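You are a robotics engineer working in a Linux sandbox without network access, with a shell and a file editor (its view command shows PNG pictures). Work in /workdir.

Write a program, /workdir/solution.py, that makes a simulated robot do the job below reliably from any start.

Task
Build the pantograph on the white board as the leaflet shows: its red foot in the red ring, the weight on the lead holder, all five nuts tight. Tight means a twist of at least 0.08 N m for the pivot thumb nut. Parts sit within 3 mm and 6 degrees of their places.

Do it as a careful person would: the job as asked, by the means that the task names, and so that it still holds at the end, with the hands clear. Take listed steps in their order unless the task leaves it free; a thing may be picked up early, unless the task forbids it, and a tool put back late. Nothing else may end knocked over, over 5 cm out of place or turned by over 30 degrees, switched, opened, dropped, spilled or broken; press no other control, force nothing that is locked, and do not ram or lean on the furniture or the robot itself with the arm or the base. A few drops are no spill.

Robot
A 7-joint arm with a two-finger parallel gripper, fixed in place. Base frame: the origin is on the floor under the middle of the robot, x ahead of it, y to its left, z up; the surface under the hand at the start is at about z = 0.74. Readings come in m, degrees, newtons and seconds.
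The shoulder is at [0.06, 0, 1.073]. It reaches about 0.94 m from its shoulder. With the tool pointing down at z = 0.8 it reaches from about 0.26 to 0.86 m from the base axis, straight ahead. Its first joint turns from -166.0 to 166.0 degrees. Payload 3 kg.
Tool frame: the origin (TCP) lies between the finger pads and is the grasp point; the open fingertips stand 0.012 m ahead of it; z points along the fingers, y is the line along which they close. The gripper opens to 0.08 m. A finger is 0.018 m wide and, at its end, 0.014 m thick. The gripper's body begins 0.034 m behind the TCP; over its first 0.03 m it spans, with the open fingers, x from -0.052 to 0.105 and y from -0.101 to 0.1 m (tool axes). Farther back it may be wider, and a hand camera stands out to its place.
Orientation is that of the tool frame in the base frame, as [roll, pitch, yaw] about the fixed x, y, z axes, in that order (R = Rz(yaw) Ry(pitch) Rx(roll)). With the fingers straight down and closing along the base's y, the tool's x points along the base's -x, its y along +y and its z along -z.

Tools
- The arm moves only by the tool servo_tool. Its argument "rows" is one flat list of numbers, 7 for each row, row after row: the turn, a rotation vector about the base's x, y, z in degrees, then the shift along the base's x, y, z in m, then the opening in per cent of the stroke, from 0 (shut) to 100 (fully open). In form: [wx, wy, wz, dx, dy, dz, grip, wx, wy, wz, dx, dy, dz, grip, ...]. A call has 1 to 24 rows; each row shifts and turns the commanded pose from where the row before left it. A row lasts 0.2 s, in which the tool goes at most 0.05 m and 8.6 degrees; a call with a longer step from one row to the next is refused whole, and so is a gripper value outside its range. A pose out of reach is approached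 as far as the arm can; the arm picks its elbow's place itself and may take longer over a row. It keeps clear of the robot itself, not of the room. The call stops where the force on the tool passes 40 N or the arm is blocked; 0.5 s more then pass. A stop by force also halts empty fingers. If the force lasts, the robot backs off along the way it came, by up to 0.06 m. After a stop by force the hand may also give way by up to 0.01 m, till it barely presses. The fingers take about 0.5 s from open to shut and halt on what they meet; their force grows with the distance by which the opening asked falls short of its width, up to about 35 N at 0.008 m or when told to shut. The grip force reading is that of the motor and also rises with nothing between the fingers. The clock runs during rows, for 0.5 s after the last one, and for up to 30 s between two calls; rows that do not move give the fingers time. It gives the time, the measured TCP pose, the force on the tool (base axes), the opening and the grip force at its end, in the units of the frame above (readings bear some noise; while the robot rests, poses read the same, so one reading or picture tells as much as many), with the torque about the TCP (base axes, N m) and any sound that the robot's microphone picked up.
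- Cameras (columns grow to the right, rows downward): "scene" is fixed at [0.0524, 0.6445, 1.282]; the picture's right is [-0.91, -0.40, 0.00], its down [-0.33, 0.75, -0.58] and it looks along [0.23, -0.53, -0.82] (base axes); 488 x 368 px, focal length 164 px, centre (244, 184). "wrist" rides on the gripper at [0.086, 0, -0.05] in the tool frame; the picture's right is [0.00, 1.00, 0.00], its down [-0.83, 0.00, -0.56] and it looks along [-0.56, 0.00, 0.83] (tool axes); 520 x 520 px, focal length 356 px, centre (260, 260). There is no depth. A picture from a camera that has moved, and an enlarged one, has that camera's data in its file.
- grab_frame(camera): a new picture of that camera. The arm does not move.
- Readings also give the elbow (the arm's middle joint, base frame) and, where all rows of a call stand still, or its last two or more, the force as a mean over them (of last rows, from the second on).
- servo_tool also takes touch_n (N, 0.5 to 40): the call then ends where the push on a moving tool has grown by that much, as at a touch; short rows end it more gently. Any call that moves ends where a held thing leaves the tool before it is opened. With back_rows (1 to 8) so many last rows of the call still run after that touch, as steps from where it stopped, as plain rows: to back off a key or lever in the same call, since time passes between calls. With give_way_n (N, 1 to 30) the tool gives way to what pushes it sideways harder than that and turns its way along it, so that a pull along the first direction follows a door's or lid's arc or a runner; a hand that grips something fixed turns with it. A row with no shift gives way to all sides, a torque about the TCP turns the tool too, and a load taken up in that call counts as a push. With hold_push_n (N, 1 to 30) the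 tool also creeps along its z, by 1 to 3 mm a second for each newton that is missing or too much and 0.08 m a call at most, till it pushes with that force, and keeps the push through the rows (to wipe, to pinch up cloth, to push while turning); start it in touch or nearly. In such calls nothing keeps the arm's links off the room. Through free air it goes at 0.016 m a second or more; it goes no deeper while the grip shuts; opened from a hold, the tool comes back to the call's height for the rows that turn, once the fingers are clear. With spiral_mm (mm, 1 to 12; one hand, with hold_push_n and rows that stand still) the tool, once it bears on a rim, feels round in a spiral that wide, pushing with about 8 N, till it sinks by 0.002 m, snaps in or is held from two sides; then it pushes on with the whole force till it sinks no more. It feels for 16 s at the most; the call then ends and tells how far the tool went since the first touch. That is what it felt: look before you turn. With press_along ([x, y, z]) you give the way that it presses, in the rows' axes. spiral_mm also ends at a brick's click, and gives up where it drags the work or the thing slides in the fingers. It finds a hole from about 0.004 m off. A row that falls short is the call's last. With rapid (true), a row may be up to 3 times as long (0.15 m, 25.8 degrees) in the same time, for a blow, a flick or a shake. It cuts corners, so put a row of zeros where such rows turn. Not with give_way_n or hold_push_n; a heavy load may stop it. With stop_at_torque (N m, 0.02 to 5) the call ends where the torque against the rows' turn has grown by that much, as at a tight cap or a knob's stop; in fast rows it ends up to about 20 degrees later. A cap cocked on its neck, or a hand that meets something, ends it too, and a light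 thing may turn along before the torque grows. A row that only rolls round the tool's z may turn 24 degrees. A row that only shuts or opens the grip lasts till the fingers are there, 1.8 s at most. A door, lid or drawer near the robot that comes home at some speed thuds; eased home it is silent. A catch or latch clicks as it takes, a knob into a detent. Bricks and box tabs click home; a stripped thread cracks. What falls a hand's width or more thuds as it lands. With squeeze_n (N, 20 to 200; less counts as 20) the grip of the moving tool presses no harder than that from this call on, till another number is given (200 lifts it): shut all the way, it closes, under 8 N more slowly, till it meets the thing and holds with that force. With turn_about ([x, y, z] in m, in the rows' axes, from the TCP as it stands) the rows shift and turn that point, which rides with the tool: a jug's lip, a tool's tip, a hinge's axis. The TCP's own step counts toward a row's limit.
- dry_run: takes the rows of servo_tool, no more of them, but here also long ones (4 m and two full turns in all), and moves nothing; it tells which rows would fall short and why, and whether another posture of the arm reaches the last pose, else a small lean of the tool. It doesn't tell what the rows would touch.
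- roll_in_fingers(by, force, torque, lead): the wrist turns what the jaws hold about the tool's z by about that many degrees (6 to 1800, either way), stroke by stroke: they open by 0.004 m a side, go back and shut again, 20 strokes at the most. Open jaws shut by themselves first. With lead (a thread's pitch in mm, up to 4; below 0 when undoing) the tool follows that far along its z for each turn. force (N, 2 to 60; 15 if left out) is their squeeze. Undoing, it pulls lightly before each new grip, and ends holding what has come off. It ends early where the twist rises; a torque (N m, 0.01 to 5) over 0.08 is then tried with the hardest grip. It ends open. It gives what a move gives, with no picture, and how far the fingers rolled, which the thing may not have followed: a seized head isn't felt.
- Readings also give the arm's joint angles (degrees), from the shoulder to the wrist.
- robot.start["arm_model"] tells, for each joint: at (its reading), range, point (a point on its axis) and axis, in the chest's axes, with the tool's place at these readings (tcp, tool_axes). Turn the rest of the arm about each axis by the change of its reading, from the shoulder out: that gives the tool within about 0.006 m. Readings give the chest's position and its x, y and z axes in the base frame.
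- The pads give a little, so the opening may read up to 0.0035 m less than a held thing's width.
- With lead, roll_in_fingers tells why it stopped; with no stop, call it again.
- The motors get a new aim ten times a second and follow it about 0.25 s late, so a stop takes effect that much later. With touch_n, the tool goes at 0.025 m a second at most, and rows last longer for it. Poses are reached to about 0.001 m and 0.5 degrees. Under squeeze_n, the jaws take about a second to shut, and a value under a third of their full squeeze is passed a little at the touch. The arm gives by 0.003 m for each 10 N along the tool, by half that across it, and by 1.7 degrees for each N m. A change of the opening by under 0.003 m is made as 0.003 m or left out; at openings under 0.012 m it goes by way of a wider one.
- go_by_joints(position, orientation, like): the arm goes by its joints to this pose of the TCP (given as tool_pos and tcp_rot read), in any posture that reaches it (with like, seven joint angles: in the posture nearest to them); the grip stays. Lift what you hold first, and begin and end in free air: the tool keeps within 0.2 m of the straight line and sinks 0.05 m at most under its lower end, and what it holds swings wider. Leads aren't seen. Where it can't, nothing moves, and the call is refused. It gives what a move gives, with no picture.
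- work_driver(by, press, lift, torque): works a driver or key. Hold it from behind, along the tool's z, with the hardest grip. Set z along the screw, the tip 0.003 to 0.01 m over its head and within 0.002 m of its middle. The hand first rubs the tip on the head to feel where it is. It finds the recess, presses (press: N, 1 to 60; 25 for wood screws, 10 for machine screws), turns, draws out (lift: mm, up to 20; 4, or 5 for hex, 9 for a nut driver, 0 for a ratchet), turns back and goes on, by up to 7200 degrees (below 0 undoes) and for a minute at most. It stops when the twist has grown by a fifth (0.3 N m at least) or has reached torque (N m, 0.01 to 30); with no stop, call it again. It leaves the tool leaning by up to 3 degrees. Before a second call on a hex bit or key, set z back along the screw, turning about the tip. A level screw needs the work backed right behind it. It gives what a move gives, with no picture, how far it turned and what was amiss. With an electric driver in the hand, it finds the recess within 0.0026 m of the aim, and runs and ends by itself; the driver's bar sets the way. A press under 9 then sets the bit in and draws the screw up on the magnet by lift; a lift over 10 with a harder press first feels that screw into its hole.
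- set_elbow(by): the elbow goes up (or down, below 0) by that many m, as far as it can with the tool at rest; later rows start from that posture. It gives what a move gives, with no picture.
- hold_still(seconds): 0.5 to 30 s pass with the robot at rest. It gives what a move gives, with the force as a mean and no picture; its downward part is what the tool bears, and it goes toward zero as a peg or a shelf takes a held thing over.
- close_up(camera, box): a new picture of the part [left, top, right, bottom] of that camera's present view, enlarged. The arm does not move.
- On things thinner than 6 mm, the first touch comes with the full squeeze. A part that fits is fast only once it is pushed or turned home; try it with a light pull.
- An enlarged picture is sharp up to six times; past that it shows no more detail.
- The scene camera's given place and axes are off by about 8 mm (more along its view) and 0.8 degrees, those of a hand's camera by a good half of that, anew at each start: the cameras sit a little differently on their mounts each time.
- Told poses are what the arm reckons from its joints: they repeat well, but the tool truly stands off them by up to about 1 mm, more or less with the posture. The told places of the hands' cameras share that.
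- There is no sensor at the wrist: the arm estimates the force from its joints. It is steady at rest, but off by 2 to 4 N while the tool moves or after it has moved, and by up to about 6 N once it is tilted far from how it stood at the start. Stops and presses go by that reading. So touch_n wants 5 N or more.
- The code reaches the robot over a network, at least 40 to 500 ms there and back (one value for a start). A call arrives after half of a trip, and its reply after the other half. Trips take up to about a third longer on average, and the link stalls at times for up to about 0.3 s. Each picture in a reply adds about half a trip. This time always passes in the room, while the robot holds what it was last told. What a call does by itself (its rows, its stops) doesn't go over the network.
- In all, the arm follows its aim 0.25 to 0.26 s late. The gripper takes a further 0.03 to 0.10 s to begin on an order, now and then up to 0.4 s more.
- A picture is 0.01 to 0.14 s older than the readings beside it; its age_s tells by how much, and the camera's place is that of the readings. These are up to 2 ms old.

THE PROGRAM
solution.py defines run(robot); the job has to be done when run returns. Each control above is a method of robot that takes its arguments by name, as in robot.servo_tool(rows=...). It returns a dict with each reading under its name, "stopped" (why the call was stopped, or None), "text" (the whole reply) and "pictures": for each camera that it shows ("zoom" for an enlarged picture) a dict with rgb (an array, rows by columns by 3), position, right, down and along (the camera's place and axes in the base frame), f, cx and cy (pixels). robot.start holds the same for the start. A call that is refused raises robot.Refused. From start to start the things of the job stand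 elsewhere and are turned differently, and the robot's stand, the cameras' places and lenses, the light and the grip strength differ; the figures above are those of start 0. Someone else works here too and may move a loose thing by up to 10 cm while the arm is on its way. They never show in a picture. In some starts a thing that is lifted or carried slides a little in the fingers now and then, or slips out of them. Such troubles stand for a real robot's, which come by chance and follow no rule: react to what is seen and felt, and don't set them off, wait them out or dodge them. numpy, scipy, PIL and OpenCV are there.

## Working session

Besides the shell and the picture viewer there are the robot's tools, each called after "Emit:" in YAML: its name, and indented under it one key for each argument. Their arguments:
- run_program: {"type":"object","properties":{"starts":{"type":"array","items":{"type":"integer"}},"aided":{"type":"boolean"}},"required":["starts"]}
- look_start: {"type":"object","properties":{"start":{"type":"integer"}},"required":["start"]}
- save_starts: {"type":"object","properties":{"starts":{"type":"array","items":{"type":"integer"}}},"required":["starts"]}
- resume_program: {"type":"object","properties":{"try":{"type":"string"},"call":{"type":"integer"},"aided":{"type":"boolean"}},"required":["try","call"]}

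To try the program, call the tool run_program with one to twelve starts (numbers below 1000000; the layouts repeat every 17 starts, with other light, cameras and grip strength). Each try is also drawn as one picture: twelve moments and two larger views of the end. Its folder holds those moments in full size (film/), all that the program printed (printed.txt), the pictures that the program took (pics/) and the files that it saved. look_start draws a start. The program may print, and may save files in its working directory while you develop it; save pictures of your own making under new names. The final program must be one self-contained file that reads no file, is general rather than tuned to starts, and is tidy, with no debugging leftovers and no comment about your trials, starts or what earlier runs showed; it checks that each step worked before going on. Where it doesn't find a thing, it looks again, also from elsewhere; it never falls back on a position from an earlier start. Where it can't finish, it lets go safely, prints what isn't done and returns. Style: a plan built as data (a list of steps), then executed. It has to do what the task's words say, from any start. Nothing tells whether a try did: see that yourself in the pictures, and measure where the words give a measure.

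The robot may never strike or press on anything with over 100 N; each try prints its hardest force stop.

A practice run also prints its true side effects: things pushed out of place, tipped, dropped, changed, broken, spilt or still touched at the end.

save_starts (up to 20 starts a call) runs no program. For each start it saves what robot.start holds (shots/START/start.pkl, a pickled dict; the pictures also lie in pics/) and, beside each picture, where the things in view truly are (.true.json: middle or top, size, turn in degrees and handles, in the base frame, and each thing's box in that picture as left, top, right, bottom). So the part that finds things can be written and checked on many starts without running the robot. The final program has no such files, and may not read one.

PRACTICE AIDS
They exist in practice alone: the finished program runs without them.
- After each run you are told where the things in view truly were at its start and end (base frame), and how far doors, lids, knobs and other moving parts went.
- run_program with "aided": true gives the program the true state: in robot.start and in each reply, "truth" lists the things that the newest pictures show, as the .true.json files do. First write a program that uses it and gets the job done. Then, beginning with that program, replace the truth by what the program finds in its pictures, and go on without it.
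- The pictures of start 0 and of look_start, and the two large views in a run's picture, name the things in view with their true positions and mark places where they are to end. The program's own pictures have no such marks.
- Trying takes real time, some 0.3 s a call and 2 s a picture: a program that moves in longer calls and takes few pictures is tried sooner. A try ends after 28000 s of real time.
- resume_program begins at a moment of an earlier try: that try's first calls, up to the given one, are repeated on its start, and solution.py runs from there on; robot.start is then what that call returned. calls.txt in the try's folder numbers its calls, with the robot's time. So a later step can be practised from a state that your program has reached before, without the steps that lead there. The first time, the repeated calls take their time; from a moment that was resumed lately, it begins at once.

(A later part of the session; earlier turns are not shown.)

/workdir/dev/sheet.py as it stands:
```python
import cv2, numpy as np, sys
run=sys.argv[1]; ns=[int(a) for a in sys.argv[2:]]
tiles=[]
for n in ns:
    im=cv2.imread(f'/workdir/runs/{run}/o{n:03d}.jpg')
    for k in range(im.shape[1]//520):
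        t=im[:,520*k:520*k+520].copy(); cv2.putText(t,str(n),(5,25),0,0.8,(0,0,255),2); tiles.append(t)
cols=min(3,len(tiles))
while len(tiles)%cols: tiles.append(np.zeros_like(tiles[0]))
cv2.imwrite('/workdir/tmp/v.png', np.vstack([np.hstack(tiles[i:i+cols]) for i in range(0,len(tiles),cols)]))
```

```bash
cd /workdir; sed -n 290,340p dev/src/i_work.py; cat dev/src/g_bench.py
```

```text
        self.put_down(tool)


# ---------------------------------------------------------------------------------------------
# Fitting parts and checking the work
# ---------------------------------------------------------------------------------------------

THREAD_PITCH, TIGHT = 1.0, 0.12
STROKE_FROM, STROKE_TO = 190.0, -85.0
SLACK, MOST_SLACK, SPRING_BACK = 1.3, 2.6, 0.5


def misfit(seats):
    """By how much two studs stand farther apart, or nearer, than a bar's holes."""
    return abs(np.linalg.norm(seats[1] - seats[0]) - PITCH) if len(seats) == 2 else 0.0


class Builder(Handler):
    """Fits the parts and keeps track of the steps that are done."""

    def __init__(self, robot):
        super().__init__(robot)
        self.placed, self.begun, self.misses, self.nut_sightings = {}, set(), 0, []

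    def find_seated(self, step):
        """The part that is on the step's seats, as seen from two sides, or None."""
        shape, part = step.shape, Part(step.shape, raised(step.goal(), 2))
        views = self.look_aside(part, self.look_down_on(part))
        for view in views:
            view.blockers = [(other.shape, other.place) for other in self.placed.values()]
        if shape.slabs:
            part.place = locate_near(views, shape, part.place, (4, 4, 2), [3, 3, 3, 0.5, 2, 1], range(-2, 3))[0]
        else:
            part.place = locate_near(views, shape, part.place, (8, 8, 3), [5, 5, 4, 0.5, 0.5, 1])[0]
        fit = trust(views, shape, part.place, self.bench.tone)
        report("find seated", part, fit, views)  #DBG
        if fit < 0.58 or not step.carries(part):
            return None
        self.bench.confirm(part)
        return part

    def fetch(self, step):
        """Returns a part for the step: held so that it can be fitted, or else found on its seat."""
        shape, goal = step.shape, raised(step.goal(), step.drop)
        seated = step in self.begun and self.find_seated(step)
        for _ in range(6):
            part = seated or self.find(shape)
            if shape is not NUT and step.carries(part):
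                return part
            leans = LEANS if shape is not NUT else (0,) * (part.tilt < 5)
            grasp = choose_grasp(self.arm, self.bench, part, grasps(part, leans), partial(placings, shape, goal))
# ---------------------------------------------------------------------------------------------
# What lies where, and how much room it leaves
# ---------------------------------------------------------------------------------------------

STOCK = {LONG_DARK: 1, LONG_PALE: 1, SHORT_DARK: 1, SHORT_PALE: 1, HOLDER: 1, WEIGHT: 1, WASHER: 4, NUT: 5}
JUST_HANDLED, CONFIRMED, GOOD_FIT = 3.0, 2.0, 0.62
LEAST_SCORE = {"pale": 0.6, "dark": 0.6, "blue": 0.3, "grey": 0.7, "black": 0.7, "brass": 0.5}

# What is fixed to the kit's tray and board: middle, half size and top.
STAND = np.array([-315.0, 110.0])
PEGS = [np.array([-385.0, y]) for y in (-105, -45, 15, 75)]
PEG_SHOULDER = -2.0
STAND_BODY = Shape("stand", (0, 0, 6), drums=((0, 12.5, TRAY_Z, 23),))
FIXTURES = [((-250, -95), (20, 5), -2), ((250, -80), (20, 5), 11), ((250, 75), (20, 5), 11),
            ((315, -25), (20, 5), 2), ((315, -95), (20, 5), 2), ((-201, 0), (6, 18), 0), ((201, 0), (6, 18), 0),
            (STAND, (12, 12), 23), (POST, (9, 9), 8), (POST, (2.5, 2.5), 20), (RING, (8, 8), 4),
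            *[(peg, (3, 3), 3) for peg in PEGS]]
WRIST_BOXES = [((-27, -101, -100), (27, 101, -34)), ((-52, -22, -100), (0, 22, -46)),
               ((0, -25, -100), (98, 25, -48)), ((0, -25, -100), (113, 25, -58)), ((-55, -55, -260), (55, 55, -100))]


def hand_boxes(opening):
    half = opening / 2
    fingers = [((-wide, half + inner, top), (wide, half + outer, tip)) for inner, outer, wide, top, tip in FINGER_BOXES]
    others = [((low[0], -high[1], low[2]), (high[0], -low[1], high[2])) for low, high in fingers]
    return np.array(fingers + others + WRIST_BOXES, float)


def corners_of(boxes):
    picks = np.array([[i, j, k] for i in (0, 1) for j in (0, 1) for k in (0, 1)], bool)
    return np.where(picks, boxes[:, None, 1], boxes[:, None, 0])


def fixed_points():
    points = [box_points((x - a, y - b, TRAY_Z), (x + a, y + b, top), 4.0) for (x, y), (a, b), top in FIXTURES]
    for (a, b), z in ((BOARD_HALF, 0.0), (TRAY_HALF, TRAY_Z)):
        points += [np.linspace((s * a, -b, z), (s * a, b, z), 60) for s in (-1, 1)]
        points += [np.linspace((-a, s * b, z), (a, s * b, z), 150) for s in (-1, 1)]
    return np.concatenate(points)


def room_around(points):
    """Distance to the wall and to the space behind the tray, which is left to the leaflet and whatever lies there."""
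    x, y, z = np.moveaxis(points, -1, 0)
    leaflet = np.max([0.9 * (176 + 0.5 * (z - TABLE_Z) - y), z - 260, x - 290, -380 - x], 0)
    return np.min([leaflet, np.maximum(186 - y, z - 25), x - WALL_X], 0)


def room(frame, boxes, obstacles):
    """For each box that rides on the frame, its distance to the floor or the nearest obstacle."""
    corners = apply(frame, corners_of(boxes))
    free = np.minimum(corners[..., 2] - floor_at(corners), room_around(corners)).min(1)
    local = apply(inverse(frame), obstacles)
    local = local[((local > boxes[:, 0].min(0) - 30) & (local < boxes[:, 1].max(0) + 30)).all(1)]
    outside = np.maximum(np.maximum(boxes[:, None, 0] - local, local - boxes[:, None, 1]), 0)
    return np.minimum(free, np.sqrt((outside ** 2).sum(-1).min(1, initial=900.0)))


@dataclass(eq=False)
class Part:
    shape: Shape
    place: np.ndarray
    score: float = 1.0
    fitted: bool = False

    @property
    def middle(self):
        return apply(self.place, self.shape.middle)

    @property
    def tilt(self):
        return angle_between(self.place[:3, 2], UP)

    @property
    def outside(self):
        return apply(self.place, self.shape.hull())

    def distance(self, other):
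        return np.linalg.norm(other.middle - self.middle)

    def covers(self, point, margin):
        """Whether the point lies over or under the part."""
        return np.linalg.norm(self.outside[:, :2] - point[:2], axis=1).min() < margin

    def roofs(self, points, margin):
        """Whether any of the points lies under this bar."""
        x, y, z = (apply(inverse(self.place), points) - self.shape.middle).T
        return ((abs(x) < self.shape.size / 2 + margin) & (abs(y) < self.shape.width / 2 + margin) & (z < -3)).any()


def strays(shape, place, goal):
    """How far the part's two ends lie from where the goal has them, along the goal's axes."""
    ends = np.outer((0, 2), shape.middle)
    local = apply(inverse(goal) @ place, ends)
    if shape is SHORT_DARK:
        local[:, :2] = local[np.argsort(local[:, 0]), :2]
    return local - ends


def resting_height(shape, xy, margin=4):
    """Height of a round part's underside where it stands upright."""
    on_peg = np.min([np.linalg.norm(xy - peg, axis=-1) for peg in PEGS], 0) < margin
    return np.where(on_peg & (shape is WASHER), PEG_SHOULDER, floor_at(xy))


def under_floor(shape, place):
    """How far the part reaches under the floor."""
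    outside = apply(place, shape.hull(8.0))
    return float((floor_at(outside) - outside[:, 2]).max())


def trust(views, shape, place, tone):
    """The agreement of a loose part, marked down if it lacks its colour, is out of sight or reaches under the floor."""
    colour = colour_at(views, apply(place, shape.core()), shape.colour, tone)
    shown = max(share_shown(view, shape, place) for view in views) if shape.slabs else 1.0
    return (agreement(views, shape, place) * min(1.0, 0.5 + 2.5 * colour) * min(1.0, shown / 0.55)
            - np.clip(0.1 * (under_floor(shape, place) - 1.5), 0, 0.25))


def marks_seen(views, shape, place, tone):
    return sum(colour_at(views, apply(place, ring(x, radius, z)), colour, tone)
               for x, radius, z, colour in shape.marks) / max(len(shape.marks), 1)


def attitude(yaw, pitch, roll):
    return turn(yaw * UP) @ turn([0, pitch, 0]) @ turn([roll, 0, 0])


def settled(shape, middle, yaw, roll):
    """The pose in which a bar of this bearing and roll rests on the floor there."""
    poses = [posed(shape, middle, attitude(yaw, pitch, roll)) for pitch in np.arange(-8, 8.1, 0.5)]
    return min((raised(place, under_floor(shape, place)) for place in poses), key=lambda p: apply(p, shape.middle)[2])


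def bar_postures(shape, middle, yaw):
    """How a bar may lie, likeliest first: poses, their range across and along the line of sight, doubt about roll."""
    def raised_up(rolls, pitches):
        return [posed(shape, middle, attitude(yaw, pitch, roll)) for roll in rolls for pitch in pitches]

    yield raised_up((0,), (-4, 0, 4)), 5, 22, 1
    yield [settled(shape, middle, yaw + swing, roll) for roll in (90, 117, -117) for swing in (-1.5, 0, 1.5)], 12, 4, 4
    yield raised_up((-20, 0, 20), range(-21, 22, 3)), 5, 40, 10
    yield raised_up((-72, -45, 45, 72, 90), range(-12, 13, 3)), 5, 40, 10


def fit_bar(views, shape, middle, yaw, tone, stages=4):
    """The pose of a bar that lies about there, level, on its side or aslant, and how far it is to be trusted."""
    judge, fits = partial(trust, tone=tone), []
    for _, (guesses, across, along, free) in zip(range(stages), bar_postures(shape, middle, yaw)):
        doubt = [8, 8, 8, free, 3, 3]
        first = locate(views, shape, guesses, across, along, doubt, 2.0, min(len(guesses), 6), judge)[0]
        for flip in ((0, 0, 0), (0, 0, 180), (180, 0, 0), (0, 180, 0)):
            place = moved(first, np.array(shape.middle), np.r_[0, 0, 0, flip])
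            if place[2, 2] < {SHORT_DARK: 0, LONG_DARK: -1.1}.get(shape, -0.7):
                continue
            offsets = np.outer(np.arange(-60.0, 60.1), place[:3, 0])
            scores = sum(edge_scores(view, shape, place, offsets, 1.0) for view in views)
            for _, _, index in peaks(scores[None] + 1.0, 0.0, 4, 2):
                there = refine(views, shape, shifted(place, offsets[index]), doubt, (2.5, 1.6, 1.0, 0.6, 0.4))
                score = judge(views, shape, there)
                fits.append((score + 0.5 * marks_seen(views, shape, there, tone) - 0.004 * free, score, there))
        _, score, place = max(fits, key=lambda fit: fit[0])
        if score > GOOD_FIT:
            break
    return place, score


def fit_lying_holder(views, middle, tone):
    """Fits of the holder along whatever is broad and blue about there: flat on the floor, and propped up."""
    grid = plane_grid(middle, (70, 70), floor_at(middle) + HOLDER.width / 2, 1.0)
    likes = [likeness(sample(view.log, view.project(grid)), "blue", tone) * view.sees(grid) for view in views]
    blue = max((grid[cv2.morphologyEx(like, cv2.MORPH_OPEN, np.ones((4, 4))) > 0.3] for like in likes), key=len)
    if len(blue) < 80:
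        return []
    centre, along = np.median(blue, axis=0), np.linalg.eigh(np.cov(blue.T))[1][:, -1]

    def guesses(swings, slopes):
        for side in (-1, 1):
            low, high = np.percentile((blue - centre) @ along * side, (2, 98))
            for axis in (turn(swing * UP) @ unit(side * along + slope * UP) for swing in swings for slope in slopes):
                yield from (pose(centre + shift * axis, upright(axis)) for shift in (low - 15, high - 73))

    def judge(views, shape, place):
        return 0.9 * trust(views, shape, place, tone) + 0.3 * marks_seen(views, shape, place, tone)

    flat = [best_shift(views, HOLDER, guess, lattice((5, 5, 0), 1.0), 1.0) for guess in guesses(range(-12, 13, 3), (0,))]
    place, fit = best_fit(views, HOLDER, flat, [0.7, 0.7, 2, 1.5, 1.5, 1], 1.0, 12, judge=judge)
    propped = locate(views, HOLDER, list(guesses((-6, 0, 6), (-0.3, -0.15, 0.15, 0.3))), 8, 20, [5, 5, 5, 10, 10, 1],
                     1.0, 6, judge)
    return [(fit, place), (propped[1] - 0.08, propped[0])]


def fit_round(views, shape, guess, tone):
    """The pose of a round part that lies about there, any way up, and how far it is to be trusted."""
    middle, judge = apply(guess, shape.middle), partial(trust, tone=tone)
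    resting = locate_near(views, shape, flat_pose(middle, resting_height(shape, middle[:2])), (4, 4, 1), [2, 2, 2, 1, 1, 1])[0]
    fits = [(judge(views, shape, resting), resting)]
    if shape is HOLDER and np.linalg.norm(middle[:2] - STAND) > 10:
        fits = fit_lying_holder(views, middle, tone)
    elif shape is not HOLDER and fits[0][0] < 0.75:
        hub = np.array([*middle[:2], floor_at(middle) + shape.width / 2])
        on_rim = [best_shift(views, shape, posed(shape, hub, upright(towards(angle))), lattice((12, 12, 0), 1.0), 1.0)
                  for angle in range(0, 360, 10)]
        fits.append(best_fit(views, shape, on_rim, [1, 1, 1, 2, 2, 1], 1.0, 8, judge=judge)[::-1])

    def pointing(axes):
        return [posed(shape, middle, upright(axis)) for axis in axes]

    slanting = pointing(axis for axis in all_directions(150) if shape in (NUT, HOLDER) or axis[2] > -0.1)
    for guesses, along, free in ((pointing([UP]), 30, 5), (pointing([-UP] * (shape is NUT)), 30, 5), (slanting, 36, 20)):
        if guesses and (len(guesses) == 1 or max(fit for fit, _ in fits) < 0.75):
            place, fit = locate(views, shape, guesses, 8, along, [5, 5, 5, free, free, 1], 1.0, 6, judge)
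            fits.append((fit - 0.06 * (free > 10), place))
    fit, place = max(fits, key=lambda entry: entry[0])
    middle, axis = apply(place, shape.middle), place[:3, 2]
    if shape in (WASHER, WEIGHT) and axis[2] < 0:
        axis = -axis
    if abs(axis[2]) > np.cos(np.radians(12)) and shape is not HOLDER:
        axis = np.sign(axis[2]) * UP
    place = posed(shape, middle, upright(axis))
    rest = resting_height(shape, middle[:2])
    if axis[2] == 1 and abs(place[2, 3] - rest) < 3:
        place = refine(views, shape, flat_pose(middle, rest), [2, 2, 0.01, 0.01, 0.01, 0.01])
    return place, fit


class Bench:
    """The parts as last seen. Not all that was taken for a loose part is one."""

    def __init__(self):
        self.parts, self.dismissed, self.tone, self.fixed = [], [], None, fixed_points()

    def loose(self, shape):
        return [part for part in self.parts if part.shape is shape and not part.fitted]

    def merit(self, part):
        return part.score - sum(doubt for other, doubt in self.dismissed if other.shape is part.shape and part.distance(other) < 15)

    def believed(self, without=None):
        """The fitted parts and, of each shape, as many of the likeliest loose ones as the kit holds."""
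        ranked = sorted(self.parts, key=lambda p: (p is not without, not p.fitted, -self.merit(p)))
        return [p for shape, count in STOCK.items() for p in [p for p in ranked if p.shape is shape][:count]
                if p is not without]

    def dismiss(self, part, doubt):
        """Forgets the part, and marks down whatever is taken for one in its place later on."""
        self.parts = [other for other in self.parts if other is not part]
        self.dismissed.append((part, doubt))

    def is_double(self, part):
        """Whether what was taken for a loose part is one that has been fitted, or the holder's stand."""
        return (any(other.fitted and other.shape is part.shape and part.distance(other) < 6 for other in self.parts)
                or (part.shape in DISCS and np.linalg.norm(part.middle[:2] - STAND) < 14))

    def confirm(self, part):
        """Notes the part as certain, and drops what was taken for another in the same place."""
        def rival(other):
            if part.shape.slabs or other.shape.slabs:
                return other.shape is part.shape
            return np.linalg.norm((other.middle - part.middle)[:2]) < 12

        part.score = CONFIRMED
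        self.parts = [other for other in self.parts if other.fitted or not rival(other)] + [part]

    def obstacles(self, without=None):
        return np.concatenate([self.fixed] + [part.outside for part in self.believed(without)])

    def in_front_of(self, part):
        """The shapes and poses of what may hide some of this part."""
        things = [p for p in self.believed(part) if p.fitted or p.shape.slabs or p.shape is HOLDER]
        return [(p.shape, p.place) for p in things + [Part(STAND_BODY, flat_pose(STAND, 0))] if part.distance(p) < 250]

    def explained(self, views, shape, score, middle, yaw):
        """Whether something known accounts for what was spotted there."""
        if shape.slabs:
            line = middle + np.outer(np.arange(-shape.middle[0], shape.middle[0] + 1, 15), towards(yaw))
            return any(sum(p.covers(point, 5) for point in line) > 5
                       for p in self.believed() if p.shape.slabs and p.shape.colour == shape.colour)
        known = [(p.shape, p.place) for p in self.parts
                 if not p.shape.slabs and (p.fitted or p.shape is shape or p.score > score + 0.3)]
        known += [(SLEEVE, p.place @ pose((2 * PITCH, 0, -19))) for p in self.believed() if p.shape is LONG_DARK]
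        eye = max((view.eye for view in views), key=lambda eye: unit(eye - middle)[2])
        return room_around(middle) < -5 or any(
            other.hides(apply(inverse(place), eye), apply(inverse(place), [middle + 0.1 * (middle - eye)]), -1.0)[0]
            for other, place in known + [(POST_SEAT, flat_pose(POST, 0))])

    def note_bar(self, views, shape):
        """Notes the bar where it fits the views best. It is taken to lie aslant only if it fits nowhere level."""
        spots = [(middle - BAR_THICK / 2 * UP, yaw) for score, middle, yaw in spot_bar(views, shape, self.tone)
                 if score > LEAST_SCORE[shape.colour] and not self.explained(views, shape, score, middle, yaw)]
        best = Part(shape, None, 0.45)
        for stages in (1, 4):
            for middle, yaw in spots[:4]:
                if best.score < GOOD_FIT:
                    best = max(best, Part(shape, *fit_bar(views, shape, middle, yaw, self.tone, stages)),
                               key=lambda part: part.score)
        if best.place is not None:
            self.parts.append(best)

    def take_stock(self, views, shapes=tuple(STOCK)):
        """Forgets the loose parts of these shapes that the views should show, and notes those that they do."""
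        self.parts = [p for p in self.parts if p.fitted or p.shape not in shapes
                      or not any(view.sees(apply(p.place, p.shape.hull(20.0)), 12).all() for view in views)]
        shapes = [s for s in shapes if sum(p.fitted and p.shape is s for p in self.parts) < STOCK[s]]
        for shape in (s for s in shapes if s.slabs):
            self.note_bar(views, shape)
        spotted = [(*spot, shape) for shape in shapes if not shape.slabs for spot in spot_round(views, shape, self.tone)]
        if HOLDER in shapes:
            spotted.append((LEAST_SCORE["blue"], np.array([*STAND, TRAY_Z + HOLDER.top]), 0.0, HOLDER))
        for score, middle, yaw, shape in sorted(spotted, key=lambda spot: -spot[0]):
            if score >= LEAST_SCORE[shape.colour] and not self.explained(views, shape, score, middle, yaw):
                self.parts.append(Part(shape, flat_pose(middle, resting_height(shape, middle[:2])), score))
```

```bash
cd /workdir; W=170 dev/tr.sh 030_start60 '^070 ' 70 all; cat dev/tr.sh
```

```text
070 before grasp long dark bar fit 0.75 at [ 249.5 -118.2 11. ] yaw 89.92 tilt 0.3 d [-0.36 -0.01 -0.03] [-0. 0. 0.02] ERR [-0.2 -0.2 0.6] yaw -0.13 tilt 0
 # 304 490.8 {3} [250.3 -40.5 43.2] h89.6 l0.6 F [-0.4, 0.2, -1.1] w 0.0346 0.0 
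 # 305 491.9 {1} [249.2 -40.7 31.5] h89.8 l0.3 F [-0.6, 0.0, -0.6] w 0.0346 0.1 
 # 306 493.8 {5, 'touch_n': 8} [249.9 -39.9 17.8] h89.6 l0.2 F [-0.7, 0.4, 1.1] w 0.0346 0.1 
 # 307 495.0 {1, 'squeeze_n': 200} [249.7 -40.1 17.7] h-269.8 l0.2 F [-0.9, 0.2, 0.6] w 0.0211 23.1 
 # 308 496.4 {3} [249.8 -40.4 35.5] h-269.8 l0.2 F [-1.2, 0.2, -1.6] w 0.0211 22.8 
071 in hand long dark bar fit 0.88 at [ 250.9 -119.5 30.4] yaw 90.37 tilt 0.5 d [-1.23 -0.11 0.89] [-0.01 0.27 0.06] ERR [ 0.2 -1.6 0.4] yaw 0.32 tilt 0
 # 310 498.1 {1} [250.3 -40.5 46. ] h-269.8 l0.4 F [-1.2, 0.9, -2.0] w 0.0211 23.4 
 # 311 502.6 {18} [86.4 78.1 74.4] h-49.8 l0.4 F [0.4, 0.0, -1.0] w 0.0213 22.9 
 # 314 506.2 {4} [ 5.1 9. 74.2] h-50.2 l0.4 F [-0.6, -0.5, -0.4] w 0.0213 22.9 
072 seat stud with its washer fit 0.64 at [ 1.5 107.7 0.2] yaw -0.00 tilt 0.0 d [ 1.51 -0.57 0.23] [-0.03 -0. -0. ]
073 seat stud with its washer fit 0.58 at [77.6 16.4 -0. ] yaw -0.00 tilt 0.0 d [ 0.1 -0.26 -0.01] [ 0.01 -0.01 0. ]
 # 316 508.5 {3} [51.7 47.5 48.9] h-50.1 l0.3 F [-1.0, -1.3, -1.0] w 0.0213 23.5 
074 in hand long dark bar fit 0.82 at [ 1.2 107.6 43.7] yaw -50.12 tilt 0.2 d [ 0.07 -0.01 -0.25] [-0.03 0.13 -0.04] ERR [0. 0.5 1.1] yaw -0.17 tilt 0
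 # 318 510.1 {1} [51.8 47.5 40.3] h-50.1 l0.3 F [-0.2, -1.1, -0.8] w 0.0213 23.7 
hover miss [-0.27 -0.13 15.61] [-0.06 0.23 0.08]
 # 319 512.0 {5, 'touch_n': 6} [52. 47.8 25.9] h-50.1 l0.3 F [-0.8, -0.3, -0.5] w 0.0213 23.1 
lowered 0.3
075 in hand long dark bar fit 0.75 at [ 1.2 108.8 19.9] yaw -50.12 tilt 0.3 d [0.26 0. 0.12] [-0.08 -0.11 0.01] ERR [-0. 0.4 1.4] yaw -0.17 tilt 0
 # 321 514.5 {1} [51.6 48. 24.6] h-50.2 l0.7 F [-0.8, -0.6, -0.5] w 0.0302 0.0 
 # 322 516.3 {5} [51.7 47.7 69.2] h-50.2 l0.6 F [0.1, -0.2, -1.3] w 0.0302 0.1 
 # 324 518.0 {1} [51.7 47.1 69.3] h-50.1 l0.8 F [0.1, -0.3, -1.3] w 0.0801 0.1 
 # 325 520.8 {10} [108.9 8.7 170.5] h-7.7 l30.1 F [-1.9, -0.6, 0.4] w 0.0801 0.0 
076 seated long dark bar fit 0.77 at [ -0.8 106.3 19.2] yaw -49.83 tilt 0.0 d [ 0.14 -1.82 0.17] [-0. -0.01 0.37] ERR [-0.1 -0.3 1.1] yaw 0.12 tilt 0
STEP short dark bar on the left and red studs
 # 328 523.8 {1} [108.9 9. 170.1] h-7.7 l30.1 F [-1.5, -0.5, 0.1] w 0.0801 0.0 
 # 329 526.4 {9} [338.5 -80.1 156.1] h-34.0 l30.0 F [-0.9, 0.3, 1.5] w 0.0801 0.1 
 # 332 531.0 {4} [293.5 -49.5 115.6] h-33.9 l0.2 F [-0.5, -0.3, -1.1] w 0.0801 0.1 
077 inspect short dark bar fit 0.84 at [ 314.6 -119.6 2. ] yaw 89.73 tilt 1.0 ERR [-0.1 -0.4 0.2] yaw -0.32 tilt 0
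 # 335 535.0 {1} [294. -49.8 115.3] h-33.9 l0.2 F [-0.8, -0.4, -1.2] w 0.0348 0.0 
 # 336 539.0 {16} [314.3 2.5 76.9] h-270.0 l1.0 F [-0.8, 0.4, -0.3] w 0.0348 0.0 
078 before grasp short dark bar fit 0.81 at [ 314.6 -119.6 2.2] yaw 89.96 tilt 1.0 d [0.02 0.23 0.18] [-0.01 -0.01 0.22] ERR [-0.4 -0.4 0.4] yaw -0.09 tilt 0
 # 338 541.0 {3} [314.1 -49. 33. ] h90.0 l1.0 F [0.3, -1.4, -0.4] w 0.0348 0.0 
 # 339 542.0 {1} [314.8 -48.2 21.4] h90.0 l1.1 F [0.0, -0.9, -0.2] w 0.0348 0.0 
 # 340 544.0 {5, 'touch_n': 8} [314.9 -48. 8.2] h90.0 l1.1 F [0.4, -0.7, -0.4] w 0.0348 0.1 
 # 341 545.3 {1, 'squeeze_n': 200} [314.8 -48. 8.2] h90.0 l1.1 F [0.2, -0.7, -0.5] w 0.0213 22.5 
 # 342 546.7 {3} [314.9 -48.5 26.7] h90.0 l1.1 F [0.4, -0.2, -1.2] w 0.0213 23.2 
079 in hand short dark bar fit 0.90 at [ 315.3 -120.2 20.7] yaw 90.02 tilt 0.7 d [-0.53 0.02 0.51] [ 0.04 -0.53 -0.22] ERR [ 0.2 -1.1 0.6] yaw -0.03 tilt 0
 # 344 548.5 {1} [314.9 -48.3 36.3] h-269.8 l1.1 F [-0.3, -0.2, -1.1] w 0.0213 23.3 
 # 345 552.2 {14} [-93. -58.1 74.4] h-229.7 l0.5 F [0.6, -0.3, -1.1] w 0.0211 23.1 
 # 347 554.5 {5} [-1.2 19.5 73.7] h-229.8 l0.4 F [-1.1, -0.7, 0.2] w 0.0211 23.1 
080 seat stud with its washer fit 0.21 at [-77.6 19.1 0.1] yaw 0.00 tilt 0.0 d [-0.12 2.48 0.06] [-0.01 -0. 0. ]
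TROUBLE the stud with its washer is not seen in its place
STEP short dark bar on the left and red studs
 # 349 556.9 {4} [ -2. 18.5 110. ] h-229.8 l0.5 F [-0.6, -0.6, -0.6] w 0.0211 22.7 
 # 350 560.1 {12} [313.6 -47. 26.1] h-269.7 l1.5 F [0.6, -0.2, -0.4] w 0.0211 23.1 
 # 351 562.3 {7, 'touch_n': 6} [314.6 -46.5 15.9] h-269.7 l1.7 F [0.0, -1.6, -0.1] w 0.0211 23.6 stopped in row 7: the force on the tool changed by as much as was asked; 
 # 352 563.5 {1} [313.9 -47.7 15.8] h-269.7 l1.7 F [0.1, -1.6, -0.2] w 0.0299 0.1 
 # 353 565.3 {5} [314. -47.7 60.2] h-269.7 l1.8 F [0.0, -0.2, -1.6] w 0.0299 0.1 
 # 354 566.7 {1} [314.1 -47.5 60.3] h-269.7 l1.8 F [0.0, -0.3, -1.4] w 0.0801 0.0 
 # 355 570.1 {12} [ 5.5 24.2 230.1] h85.5 l29.7 F [-1.2, -0.5, -0.4] w 0.0801 0.0 
registered [-0.71 -0.31 -0. ]
081 review long pale bar fit 0.29 at [-150.2 -79.1 8. ] yaw 50.95 tilt 0.4 d [-0.07 -3.83 -0.84] [0.14 0.4 1.17] ERR [ 34. -21.5 -0.9] yaw -16.07 tilt 0
TROUBLE the long pale bar is not seen in its place
STEP short dark bar on the left and red studs
 # 357 571.9 {1} [ 7.7 25.5 230.3] h85.4 l29.7 F [-0.8, -0.5, -0.8] w 0.0801 0.1 
 # 358 573.4 {3} [-34.9 2.4 175.5] h-270.0 l29.8 F [-1.0, 0.2, -0.7] w 0.0801 0.1 
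 # 360 576.8 {10} [-53.6 -48.8 134.5] h45.4 l0.2 F [-0.1, -0.6, -1.1] w 0.0801 0.1 
082 find seated short dark bar fit 0.17 at [-79.3 15.6 21.6] yaw -49.66 tilt 0.9 ERR [-356.1 27.4 19.5] yaw 40.32 tilt 0
 # 362 578.6 {1} [-53.7 -48.1 134.6] h45.1 l0.1 F [-0.4, -0.5, -1.3] w 0.0801 0.1 
 # 363 582.3 {14} [346. -59.7 164.4] h6.1 l30.3 F [-2.3, -0.5, 0.2] w 0.0801 0.0 
 # 365 585.4 {4} [292.3 -65.3 115.1] h6.3 l0.2 F [-1.6, -0.7, -0.6] w 0.0801 0.1 
083 inspect short dark bar fit 0.85 at [314.3 2.1 2.4] yaw -89.36 tilt 0.8 ERR [-0.8 -0.4 0.9] yaw 0.62 tilt 0
 # 367 587.8 {1} [292.1 -64.2 115. ] h6.5 l0.2 F [-1.5, -0.7, -0.7] w 0.0348 0.1 
 # 368 590.8 {11} [312.6 3.2 78.4] h-269.3 l0.5 F [-1.9, 0.0, -1.7] w 0.0348 0.0 
084 before grasp short dark bar fit 0.89 at [314.7 0.8 2.4] yaw -89.68 tilt 0.8 d [1.22 0.1 0.04] [-0. -0.01 -0.32] ERR [-0.7 -1.6 0.9] yaw 0.31 tilt 0
 # 370 592.9 {3} [314.6 -47.4 33.5] h-269.8 l0.8 F [-0.6, 0.2, -0.9] w 0.0348 0.1 
 # 371 593.8 {1} [314.7 -47.2 22.3] h-269.8 l0.6 F [-0.4, 0.1, -1.1] w 0.0348 0.0 
 # 372 595.7 {5, 'touch_n': 8} [315.3 -46.9 8.5] h-269.8 l0.6 F [0.1, -0.3, 0.0] w 0.0348 0.0 
 # 373 596.9 {1, 'squeeze_n': 200} [315.3 -46.9 8.6] h-269.8 l0.6 F [0.2, -0.3, -0.1] w 0.0213 23.1 
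#!/bin/bash
# usage: tr.sh RUN_startS 'from-regex' nlines [all]
awk "/$2/{f=1} f" runs/$1/trace.txt | grep -v set_elbow | { [ -n "$4" ] && cat || grep -v '^   #'; } | sed "s/ T \[[^]]*\]//; s/servo_tool //; s/ q -\?[0-9]* -\?[0-9]* -\?[0-9]*//; s/{'rows': /{/; s/  */ /g" | cut -c1-${W:-150} | head -$3
```

```bash
cd /workdir; python3 dev/sheet.py 030_start60 076 077 080 081; ls runs/030_start60 | head -20; ls runs/030_start60/film | head -20; grep -i -n "moved\|someone\|slid\|slip" runs/030_start60/printed.txt | head
```

```text
calls.txt
film
film.png
o001.jpg
o002.jpg
o003.jpg
o004.jpg
o005.jpg
o006.jpg
o007.jpg
o008.jpg
o009.jpg
o010.jpg
o011.jpg
o012.jpg
o013.jpg
o014.jpg
o015.jpg
o016.jpg
o017.jpg
00_0s.png
01_26s.png
02_63s.png
03_106s.png
04_132s.png
05_190s.png
06_239s.png
07_337s.png
08_418s.png
09_516s.png
10_708s.png
11_761s.png
```

View /workdir/tmp/v.png

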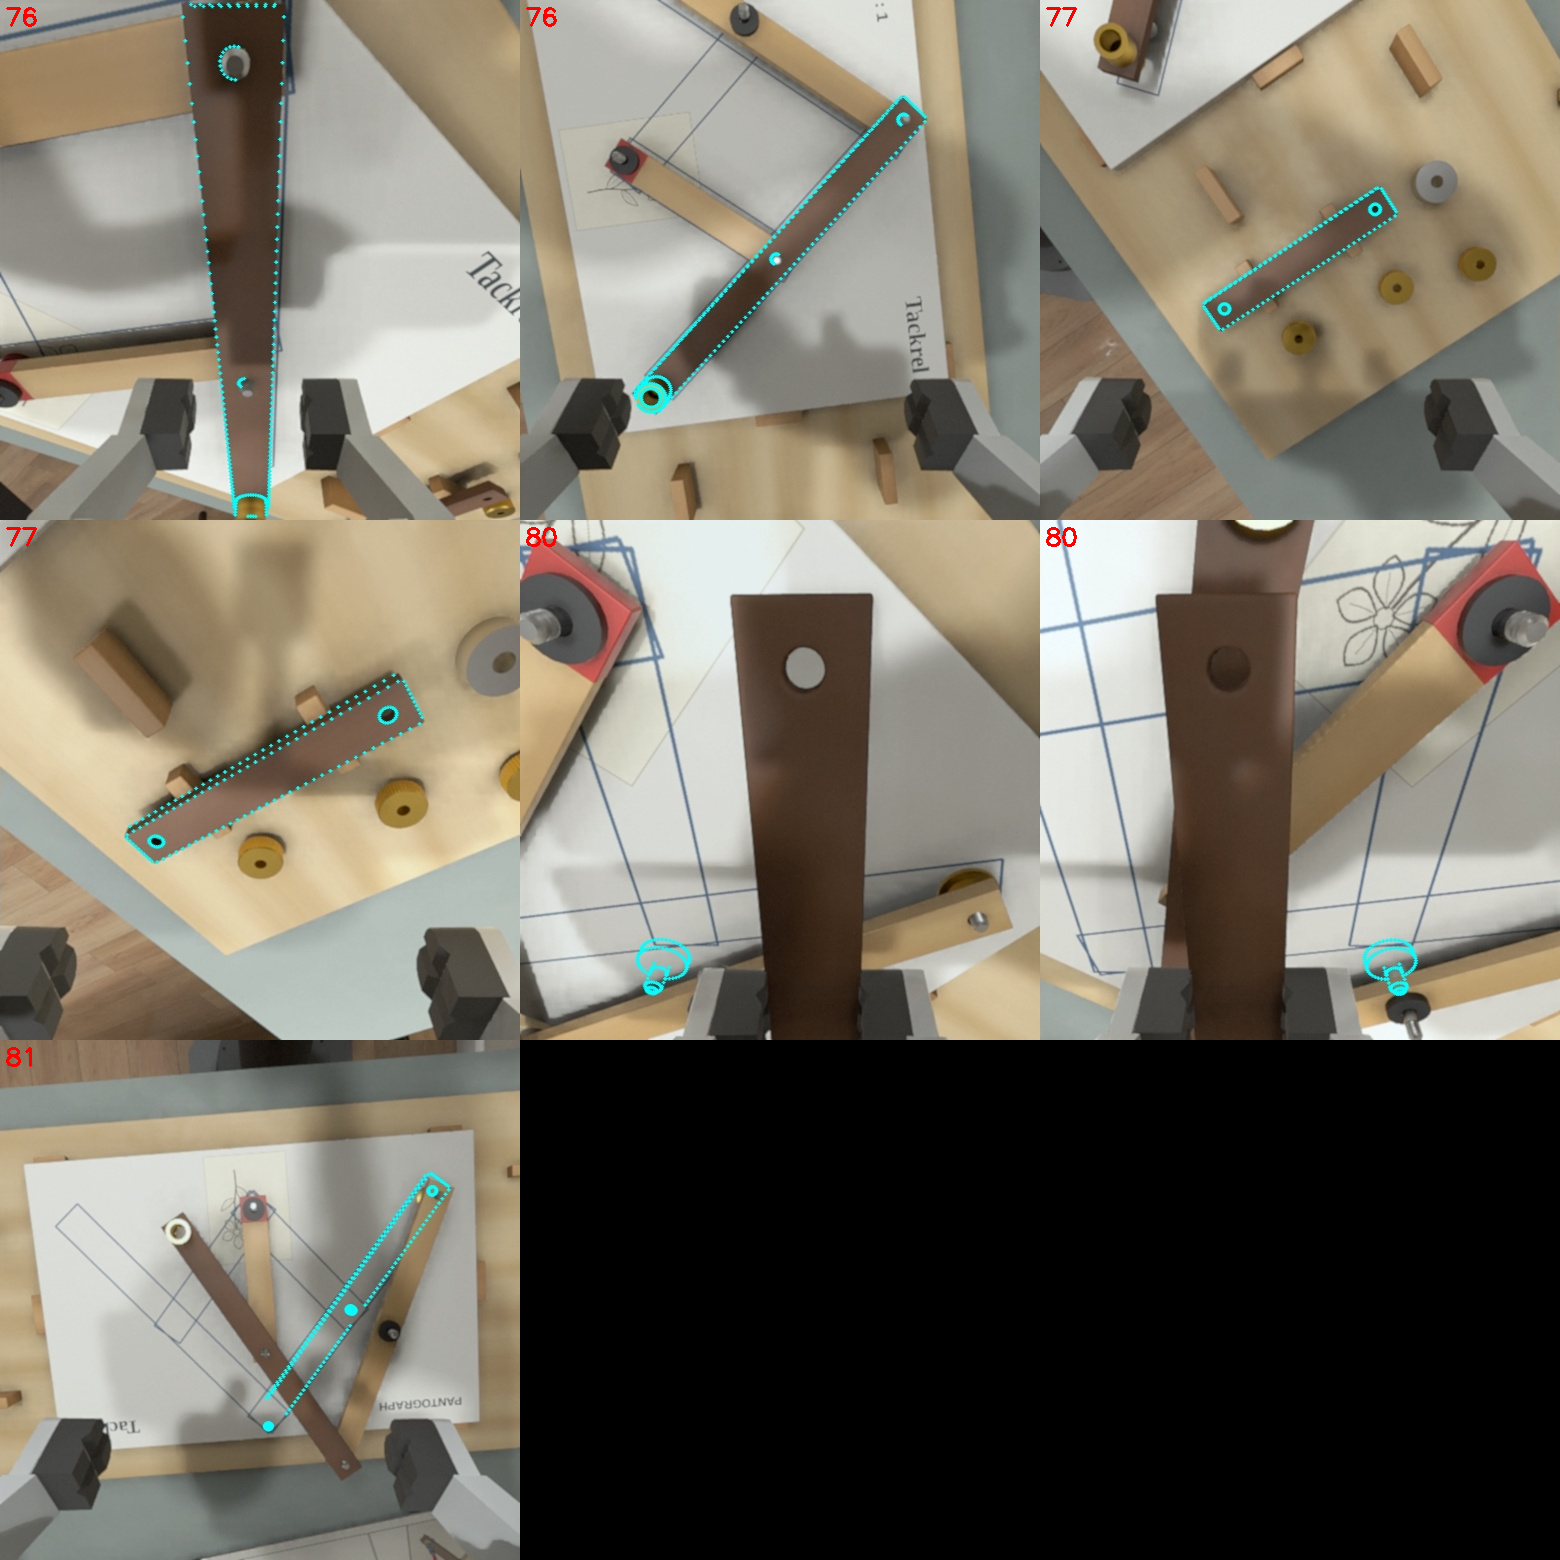

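```bash
cd /workdir; cat dev/src/b_arm.py | sed -n 60,253p; grep -n "SLEEVE\|^LONG_DARK\|^SHORT_DARK\|FINGER" dev/src/d_shapes.py dev/src/h_plan.py dev/src/b_arm.py | head -30; grep -n "^34[3-7]" runs/030_start60/calls.txt | cut -c1-1200
```

```text
                hidden = hidden | ((enter < leave) & (enter < 1))
        return hidden

    def behind_blockers(self, points):
        hidden = np.zeros(len(points), bool)
        for shape, place in self.blockers:
            back = inverse(place)
            hidden |= shape.hides(apply(back, self.eye), apply(back, points), -0.5)
        return hidden

    def sees(self, points, margin=2):
        points = np.asarray(points, float)
        shown = np.array(self.inside(self.project(points), margin))
        shown[shown] = ~self.behind_fingers(points[shown])
        return shown


def sample(image, pixels):
    grid = np.asarray(pixels, np.float32)
    flat = grid.reshape(grid.shape[0], -1, 2)
    values = cv2.remap(image, flat[..., 0], flat[..., 1], cv2.INTER_LINEAR, borderMode=cv2.BORDER_REPLICATE)
    return values.reshape(grid.shape[:-1] + image.shape[2:])


# A finger as boxes: inner and outer face from the pad, half width, upper and lower end along the tool's z.
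FINGER_BOXES = [(0.0, 14.0, 9.0, -10.0, 12.0), (5.0, 27.0, 11.0, -40.0, -6.0)]
FINGERTIP = 12.0
SHOULDER = np.array([60.0, 0.0, 1073.0])
FLANGE = np.array([0.0, 0.0, -210.0])
WRIST_RANGE = (270.0, 704.0)


class Arm:
    """Moves the tool in the kit frame and takes pictures with the hand camera."""

    def __init__(self, robot):
        self.robot = robot
        self.reply = robot.start
        self.measured = tool_pose(robot.start)
        self.bias = np.eye(4)
        self.commanded = self.measured.copy()
        self.opening = 1000 * robot.start["gripper_width"]
        picture = robot.start["pictures"]["wrist"]
        self.mount = inverse(self.measured) @ camera_pose(picture)
        self.lens = picture
        self.correction = np.eye(4)
        self.kit = pose([0, 0, TABLE_IN_BASE - TABLE_Z])

    @property
    def tool(self):
        return inverse(self.kit) @ self.measured

    @property
    def aim(self):
        return inverse(self.kit) @ self.commanded

    @property
    def width(self):
        return 1000 * self.reply["gripper_width"]

    @property
    def camera_in_tool(self):
        return self.mount @ self.correction

    def outward(self, point):
        """The heading that points from the shoulder to this point."""
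        return bearing(np.asarray(point)[:2] - apply(inverse(self.kit), SHOULDER)[:2])

    def wrist_turn(self, tool):
        """How far the hand is turned from pointing outward, within the range of the last joint."""
        return wrap(heading_of(tool) - self.outward(apply(tool, FLANGE)), -135.0)

    def reaches(self, tool, slack=0.0):
        along, flange = tool[:3, 2], apply(tool, FLANGE) - apply(inverse(self.kit), SHOULDER)
        wrist = np.linalg.norm(flange - 88 * unit(flange - (flange @ along) * along))
        return WRIST_RANGE[0] - slack < wrist < WRIST_RANGE[1] + slack

    def call(self, control, **arguments):
        self.reply = getattr(self.robot, control)(**arguments)
        self.measured = nudged(tool_pose(self.reply), self.bias)
        trace(control, arguments, self.reply)  #DBG
        return self.reply

    def between(self, start, end, step, step_turn=8.0):
        """Poses from start to end, turning the way that the wrist's range allows."""
        wound = -self.reply["joint angles"][6]
        change = self.wrist_turn(end) - wound - wrap(self.wrist_turn(start) - wound)
        sweep = (wrap(self.outward(apply(end, FLANGE)) - self.outward(apply(start, FLANGE)))
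                 + (wrap(change) if abs(wrap(change)) < 20 else change))
        rest = turn_of(turn([0, 0, -sweep]) @ end[:3, :3] @ start[:3, :3].T)
        shift = end[:3, 3] - start[:3, 3]
        count = int(max(1, np.ceil(np.linalg.norm(shift) / step),
                        np.ceil((abs(sweep) + np.linalg.norm(rest)) / step_turn)))
        return [pose(start[:3, 3] + s * shift, turn([0, 0, s * sweep]) @ turn(s * rest) @ start[:3, :3])
                for s in np.arange(1, count + 1) / count]

    def follow(self, poses, **options):
        """Runs through the poses, a row each. Returns why the robot stopped, or None."""
        for first in range(0, len(poses), 24):
            rows, way = [], [self.commanded] + [self.kit @ target for target in poses[first:first + 24]]
            for shift, twist in map(gap, way, way[1:]):
                rows += [*twist, *shift / 1000, min(100.0, self.opening / 0.8)]
            stopped = self.call("servo_tool", rows=[float(v) for v in rows], **options)["stopped"]
            self.commanded = self.measured.copy() if stopped else way[-1]
            if stopped:
                return stopped
        self.settle(0.3)
        return None

    def settle(self, share):
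        """Draws the reckoned command towards the measured pose, which scatters about the true command."""
        shift, twist = gap(self.commanded, self.measured)
        if np.linalg.norm(shift) > 4 or np.linalg.norm(twist) > 2:
            share = 1.0
        self.commanded = nudged(self.commanded, pose(share * shift, turn(share * twist)))

    def move(self, *targets, step=40.0, **options):
        poses, start = [], self.aim
        for target in targets:
            poses += self.between(start, target, step)
            start = target
        return self.follow(poses, **options)

    def grip(self, opening, **options):
        self.opening = opening
        self.follow([self.aim], **options)

    def wind(self, to, opening, push=0.0, step=22.0, **options):
        """Sets the fingers, sinks by the push and rolls about the vertical to this turn of the wrist."""
        start, self.opening = self.aim, opening
        sweep = to - self.wrist_turn(start)
        return self.follow([start] + [nudged(start, pose(-push * UP, turn(angle * UP)))
                                      for angle in np.linspace(0, sweep, int(abs(sweep) / step) + 2)], **options)

    def unscrew(self, pitch):
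        self.call("roll_in_fingers", by=-1800, force=15, torque=0.3, lead=-pitch)
        self.commanded, self.opening = self.measured.copy(), self.width

    @property
    def swivel(self):
        """How far the upper arm is rolled out of its usual posture."""
        return abs(self.reply["joint angles"][2])

    def lift_elbow(self):
        if self.swivel > 30:
            self.call("set_elbow", by=0.2)
            self.settle(0.3)

    def untwist(self):
        """Goes by the joints to the usual posture for the tool's present pose."""
        position = self.reply["tool_pos"]
        like = [bearing(1000 * np.array(position) - SHOULDER), 20, 0, 110, 0, 60, self.reply["joint angles"][6]]
        with suppress(self.robot.Refused):
            self.call("go_by_joints", position=position, orientation=self.reply["tcp_rot"], like=like)
            self.settle(1.0)

    def foresee(self, tool):
        """A stand-in view that tells what the camera would have in sight with the tool there."""
        view = View(self.lens, tool @ self.camera_in_tool, tool)
        view.opening = self.width
        return view

    def view_of(self, picture):
        """The picture as a view. Its camera data tell the tool's pose best, so the readings are tied to them."""
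        tool = camera_pose(picture) @ inverse(self.mount)
        shift, twist = gap(self.measured, tool)
        change = pose(shift, turn(twist))
        self.bias, self.commanded, self.measured = nudged(self.bias, change), nudged(self.commanded, change), tool
        told = inverse(self.kit) @ camera_pose(picture)
        view = View(picture, told @ self.correction, told @ inverse(self.mount))
        view.opening = self.width
        return view

    def photo(self, points=None, border=0.0):
        """A picture of the whole view, or one enlarged on these points and a border round them."""
        if points is not None:
            whole, points = self.foresee(self.tool), np.atleast_2d(points)
            pixels = whole.project(points)
            grow = border * whole.focal / ((points - whole.eye) @ whole.camera[:3, 2]).clip(30)[:, None]
            size = whole.rgb.shape[0]
            low, high = (pixels - 1.2 * grow).min(0).clip(0, size), (pixels + 1.2 * grow).max(0).clip(0, size)
            side = int(max(size / 6 + 1, (high - low).max()))
            if side < 0.9 * size:
                left, top = (int(v) for v in ((low + high - side) / 2).clip(0, size - side))
                reply = self.robot.close_up(camera="wrist", box=[left, top, left + side, top + side])
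                return self.view_of(reply["pictures"]["zoom"])
        return self.view_of(self.robot.grab_frame(camera="wrist")["pictures"]["wrist"])

    def looking(self, point, distance, heading, lean):
        """The tool pose whose camera has the point in mid-picture."""
        rotation = hand_rotation(heading, lean)
        return pose(np.asarray(point) - rotation @ apply(self.camera_in_tool, (0, 0, distance)), rotation)


dev/src/d_shapes.py:138:LONG_DARK = Shape(
dev/src/d_shapes.py:144:SHORT_DARK = Shape(
dev/src/d_shapes.py:176:SLEEVE = Shape(
dev/src/h_plan.py:82:            overreach = max(0.0, FINGERTIP * np.sin(np.radians(lean)) - 9 * np.cos(np.radians(lean)))
dev/src/h_plan.py:129:        point[2] = outside[np.linalg.norm((outside - point)[:, :2], axis=1) < 9, 2].max() + FINGERTIP
dev/src/b_arm.py:56:            for inner, outer, wide, top, tip in FINGER_BOXES:
dev/src/b_arm.py:85:FINGER_BOXES = [(0.0, 14.0, 9.0, -10.0, 12.0), (5.0, 27.0, 11.0, -40.0, -6.0)]
dev/src/b_arm.py:86:FINGERTIP = 12.0
343:343 547.0 s grab_frame
344:344 548.5 s servo_tool
345:345 552.2 s servo_tool
346:346 552.6 s close_up
347:347 554.5 s servo_tool
```

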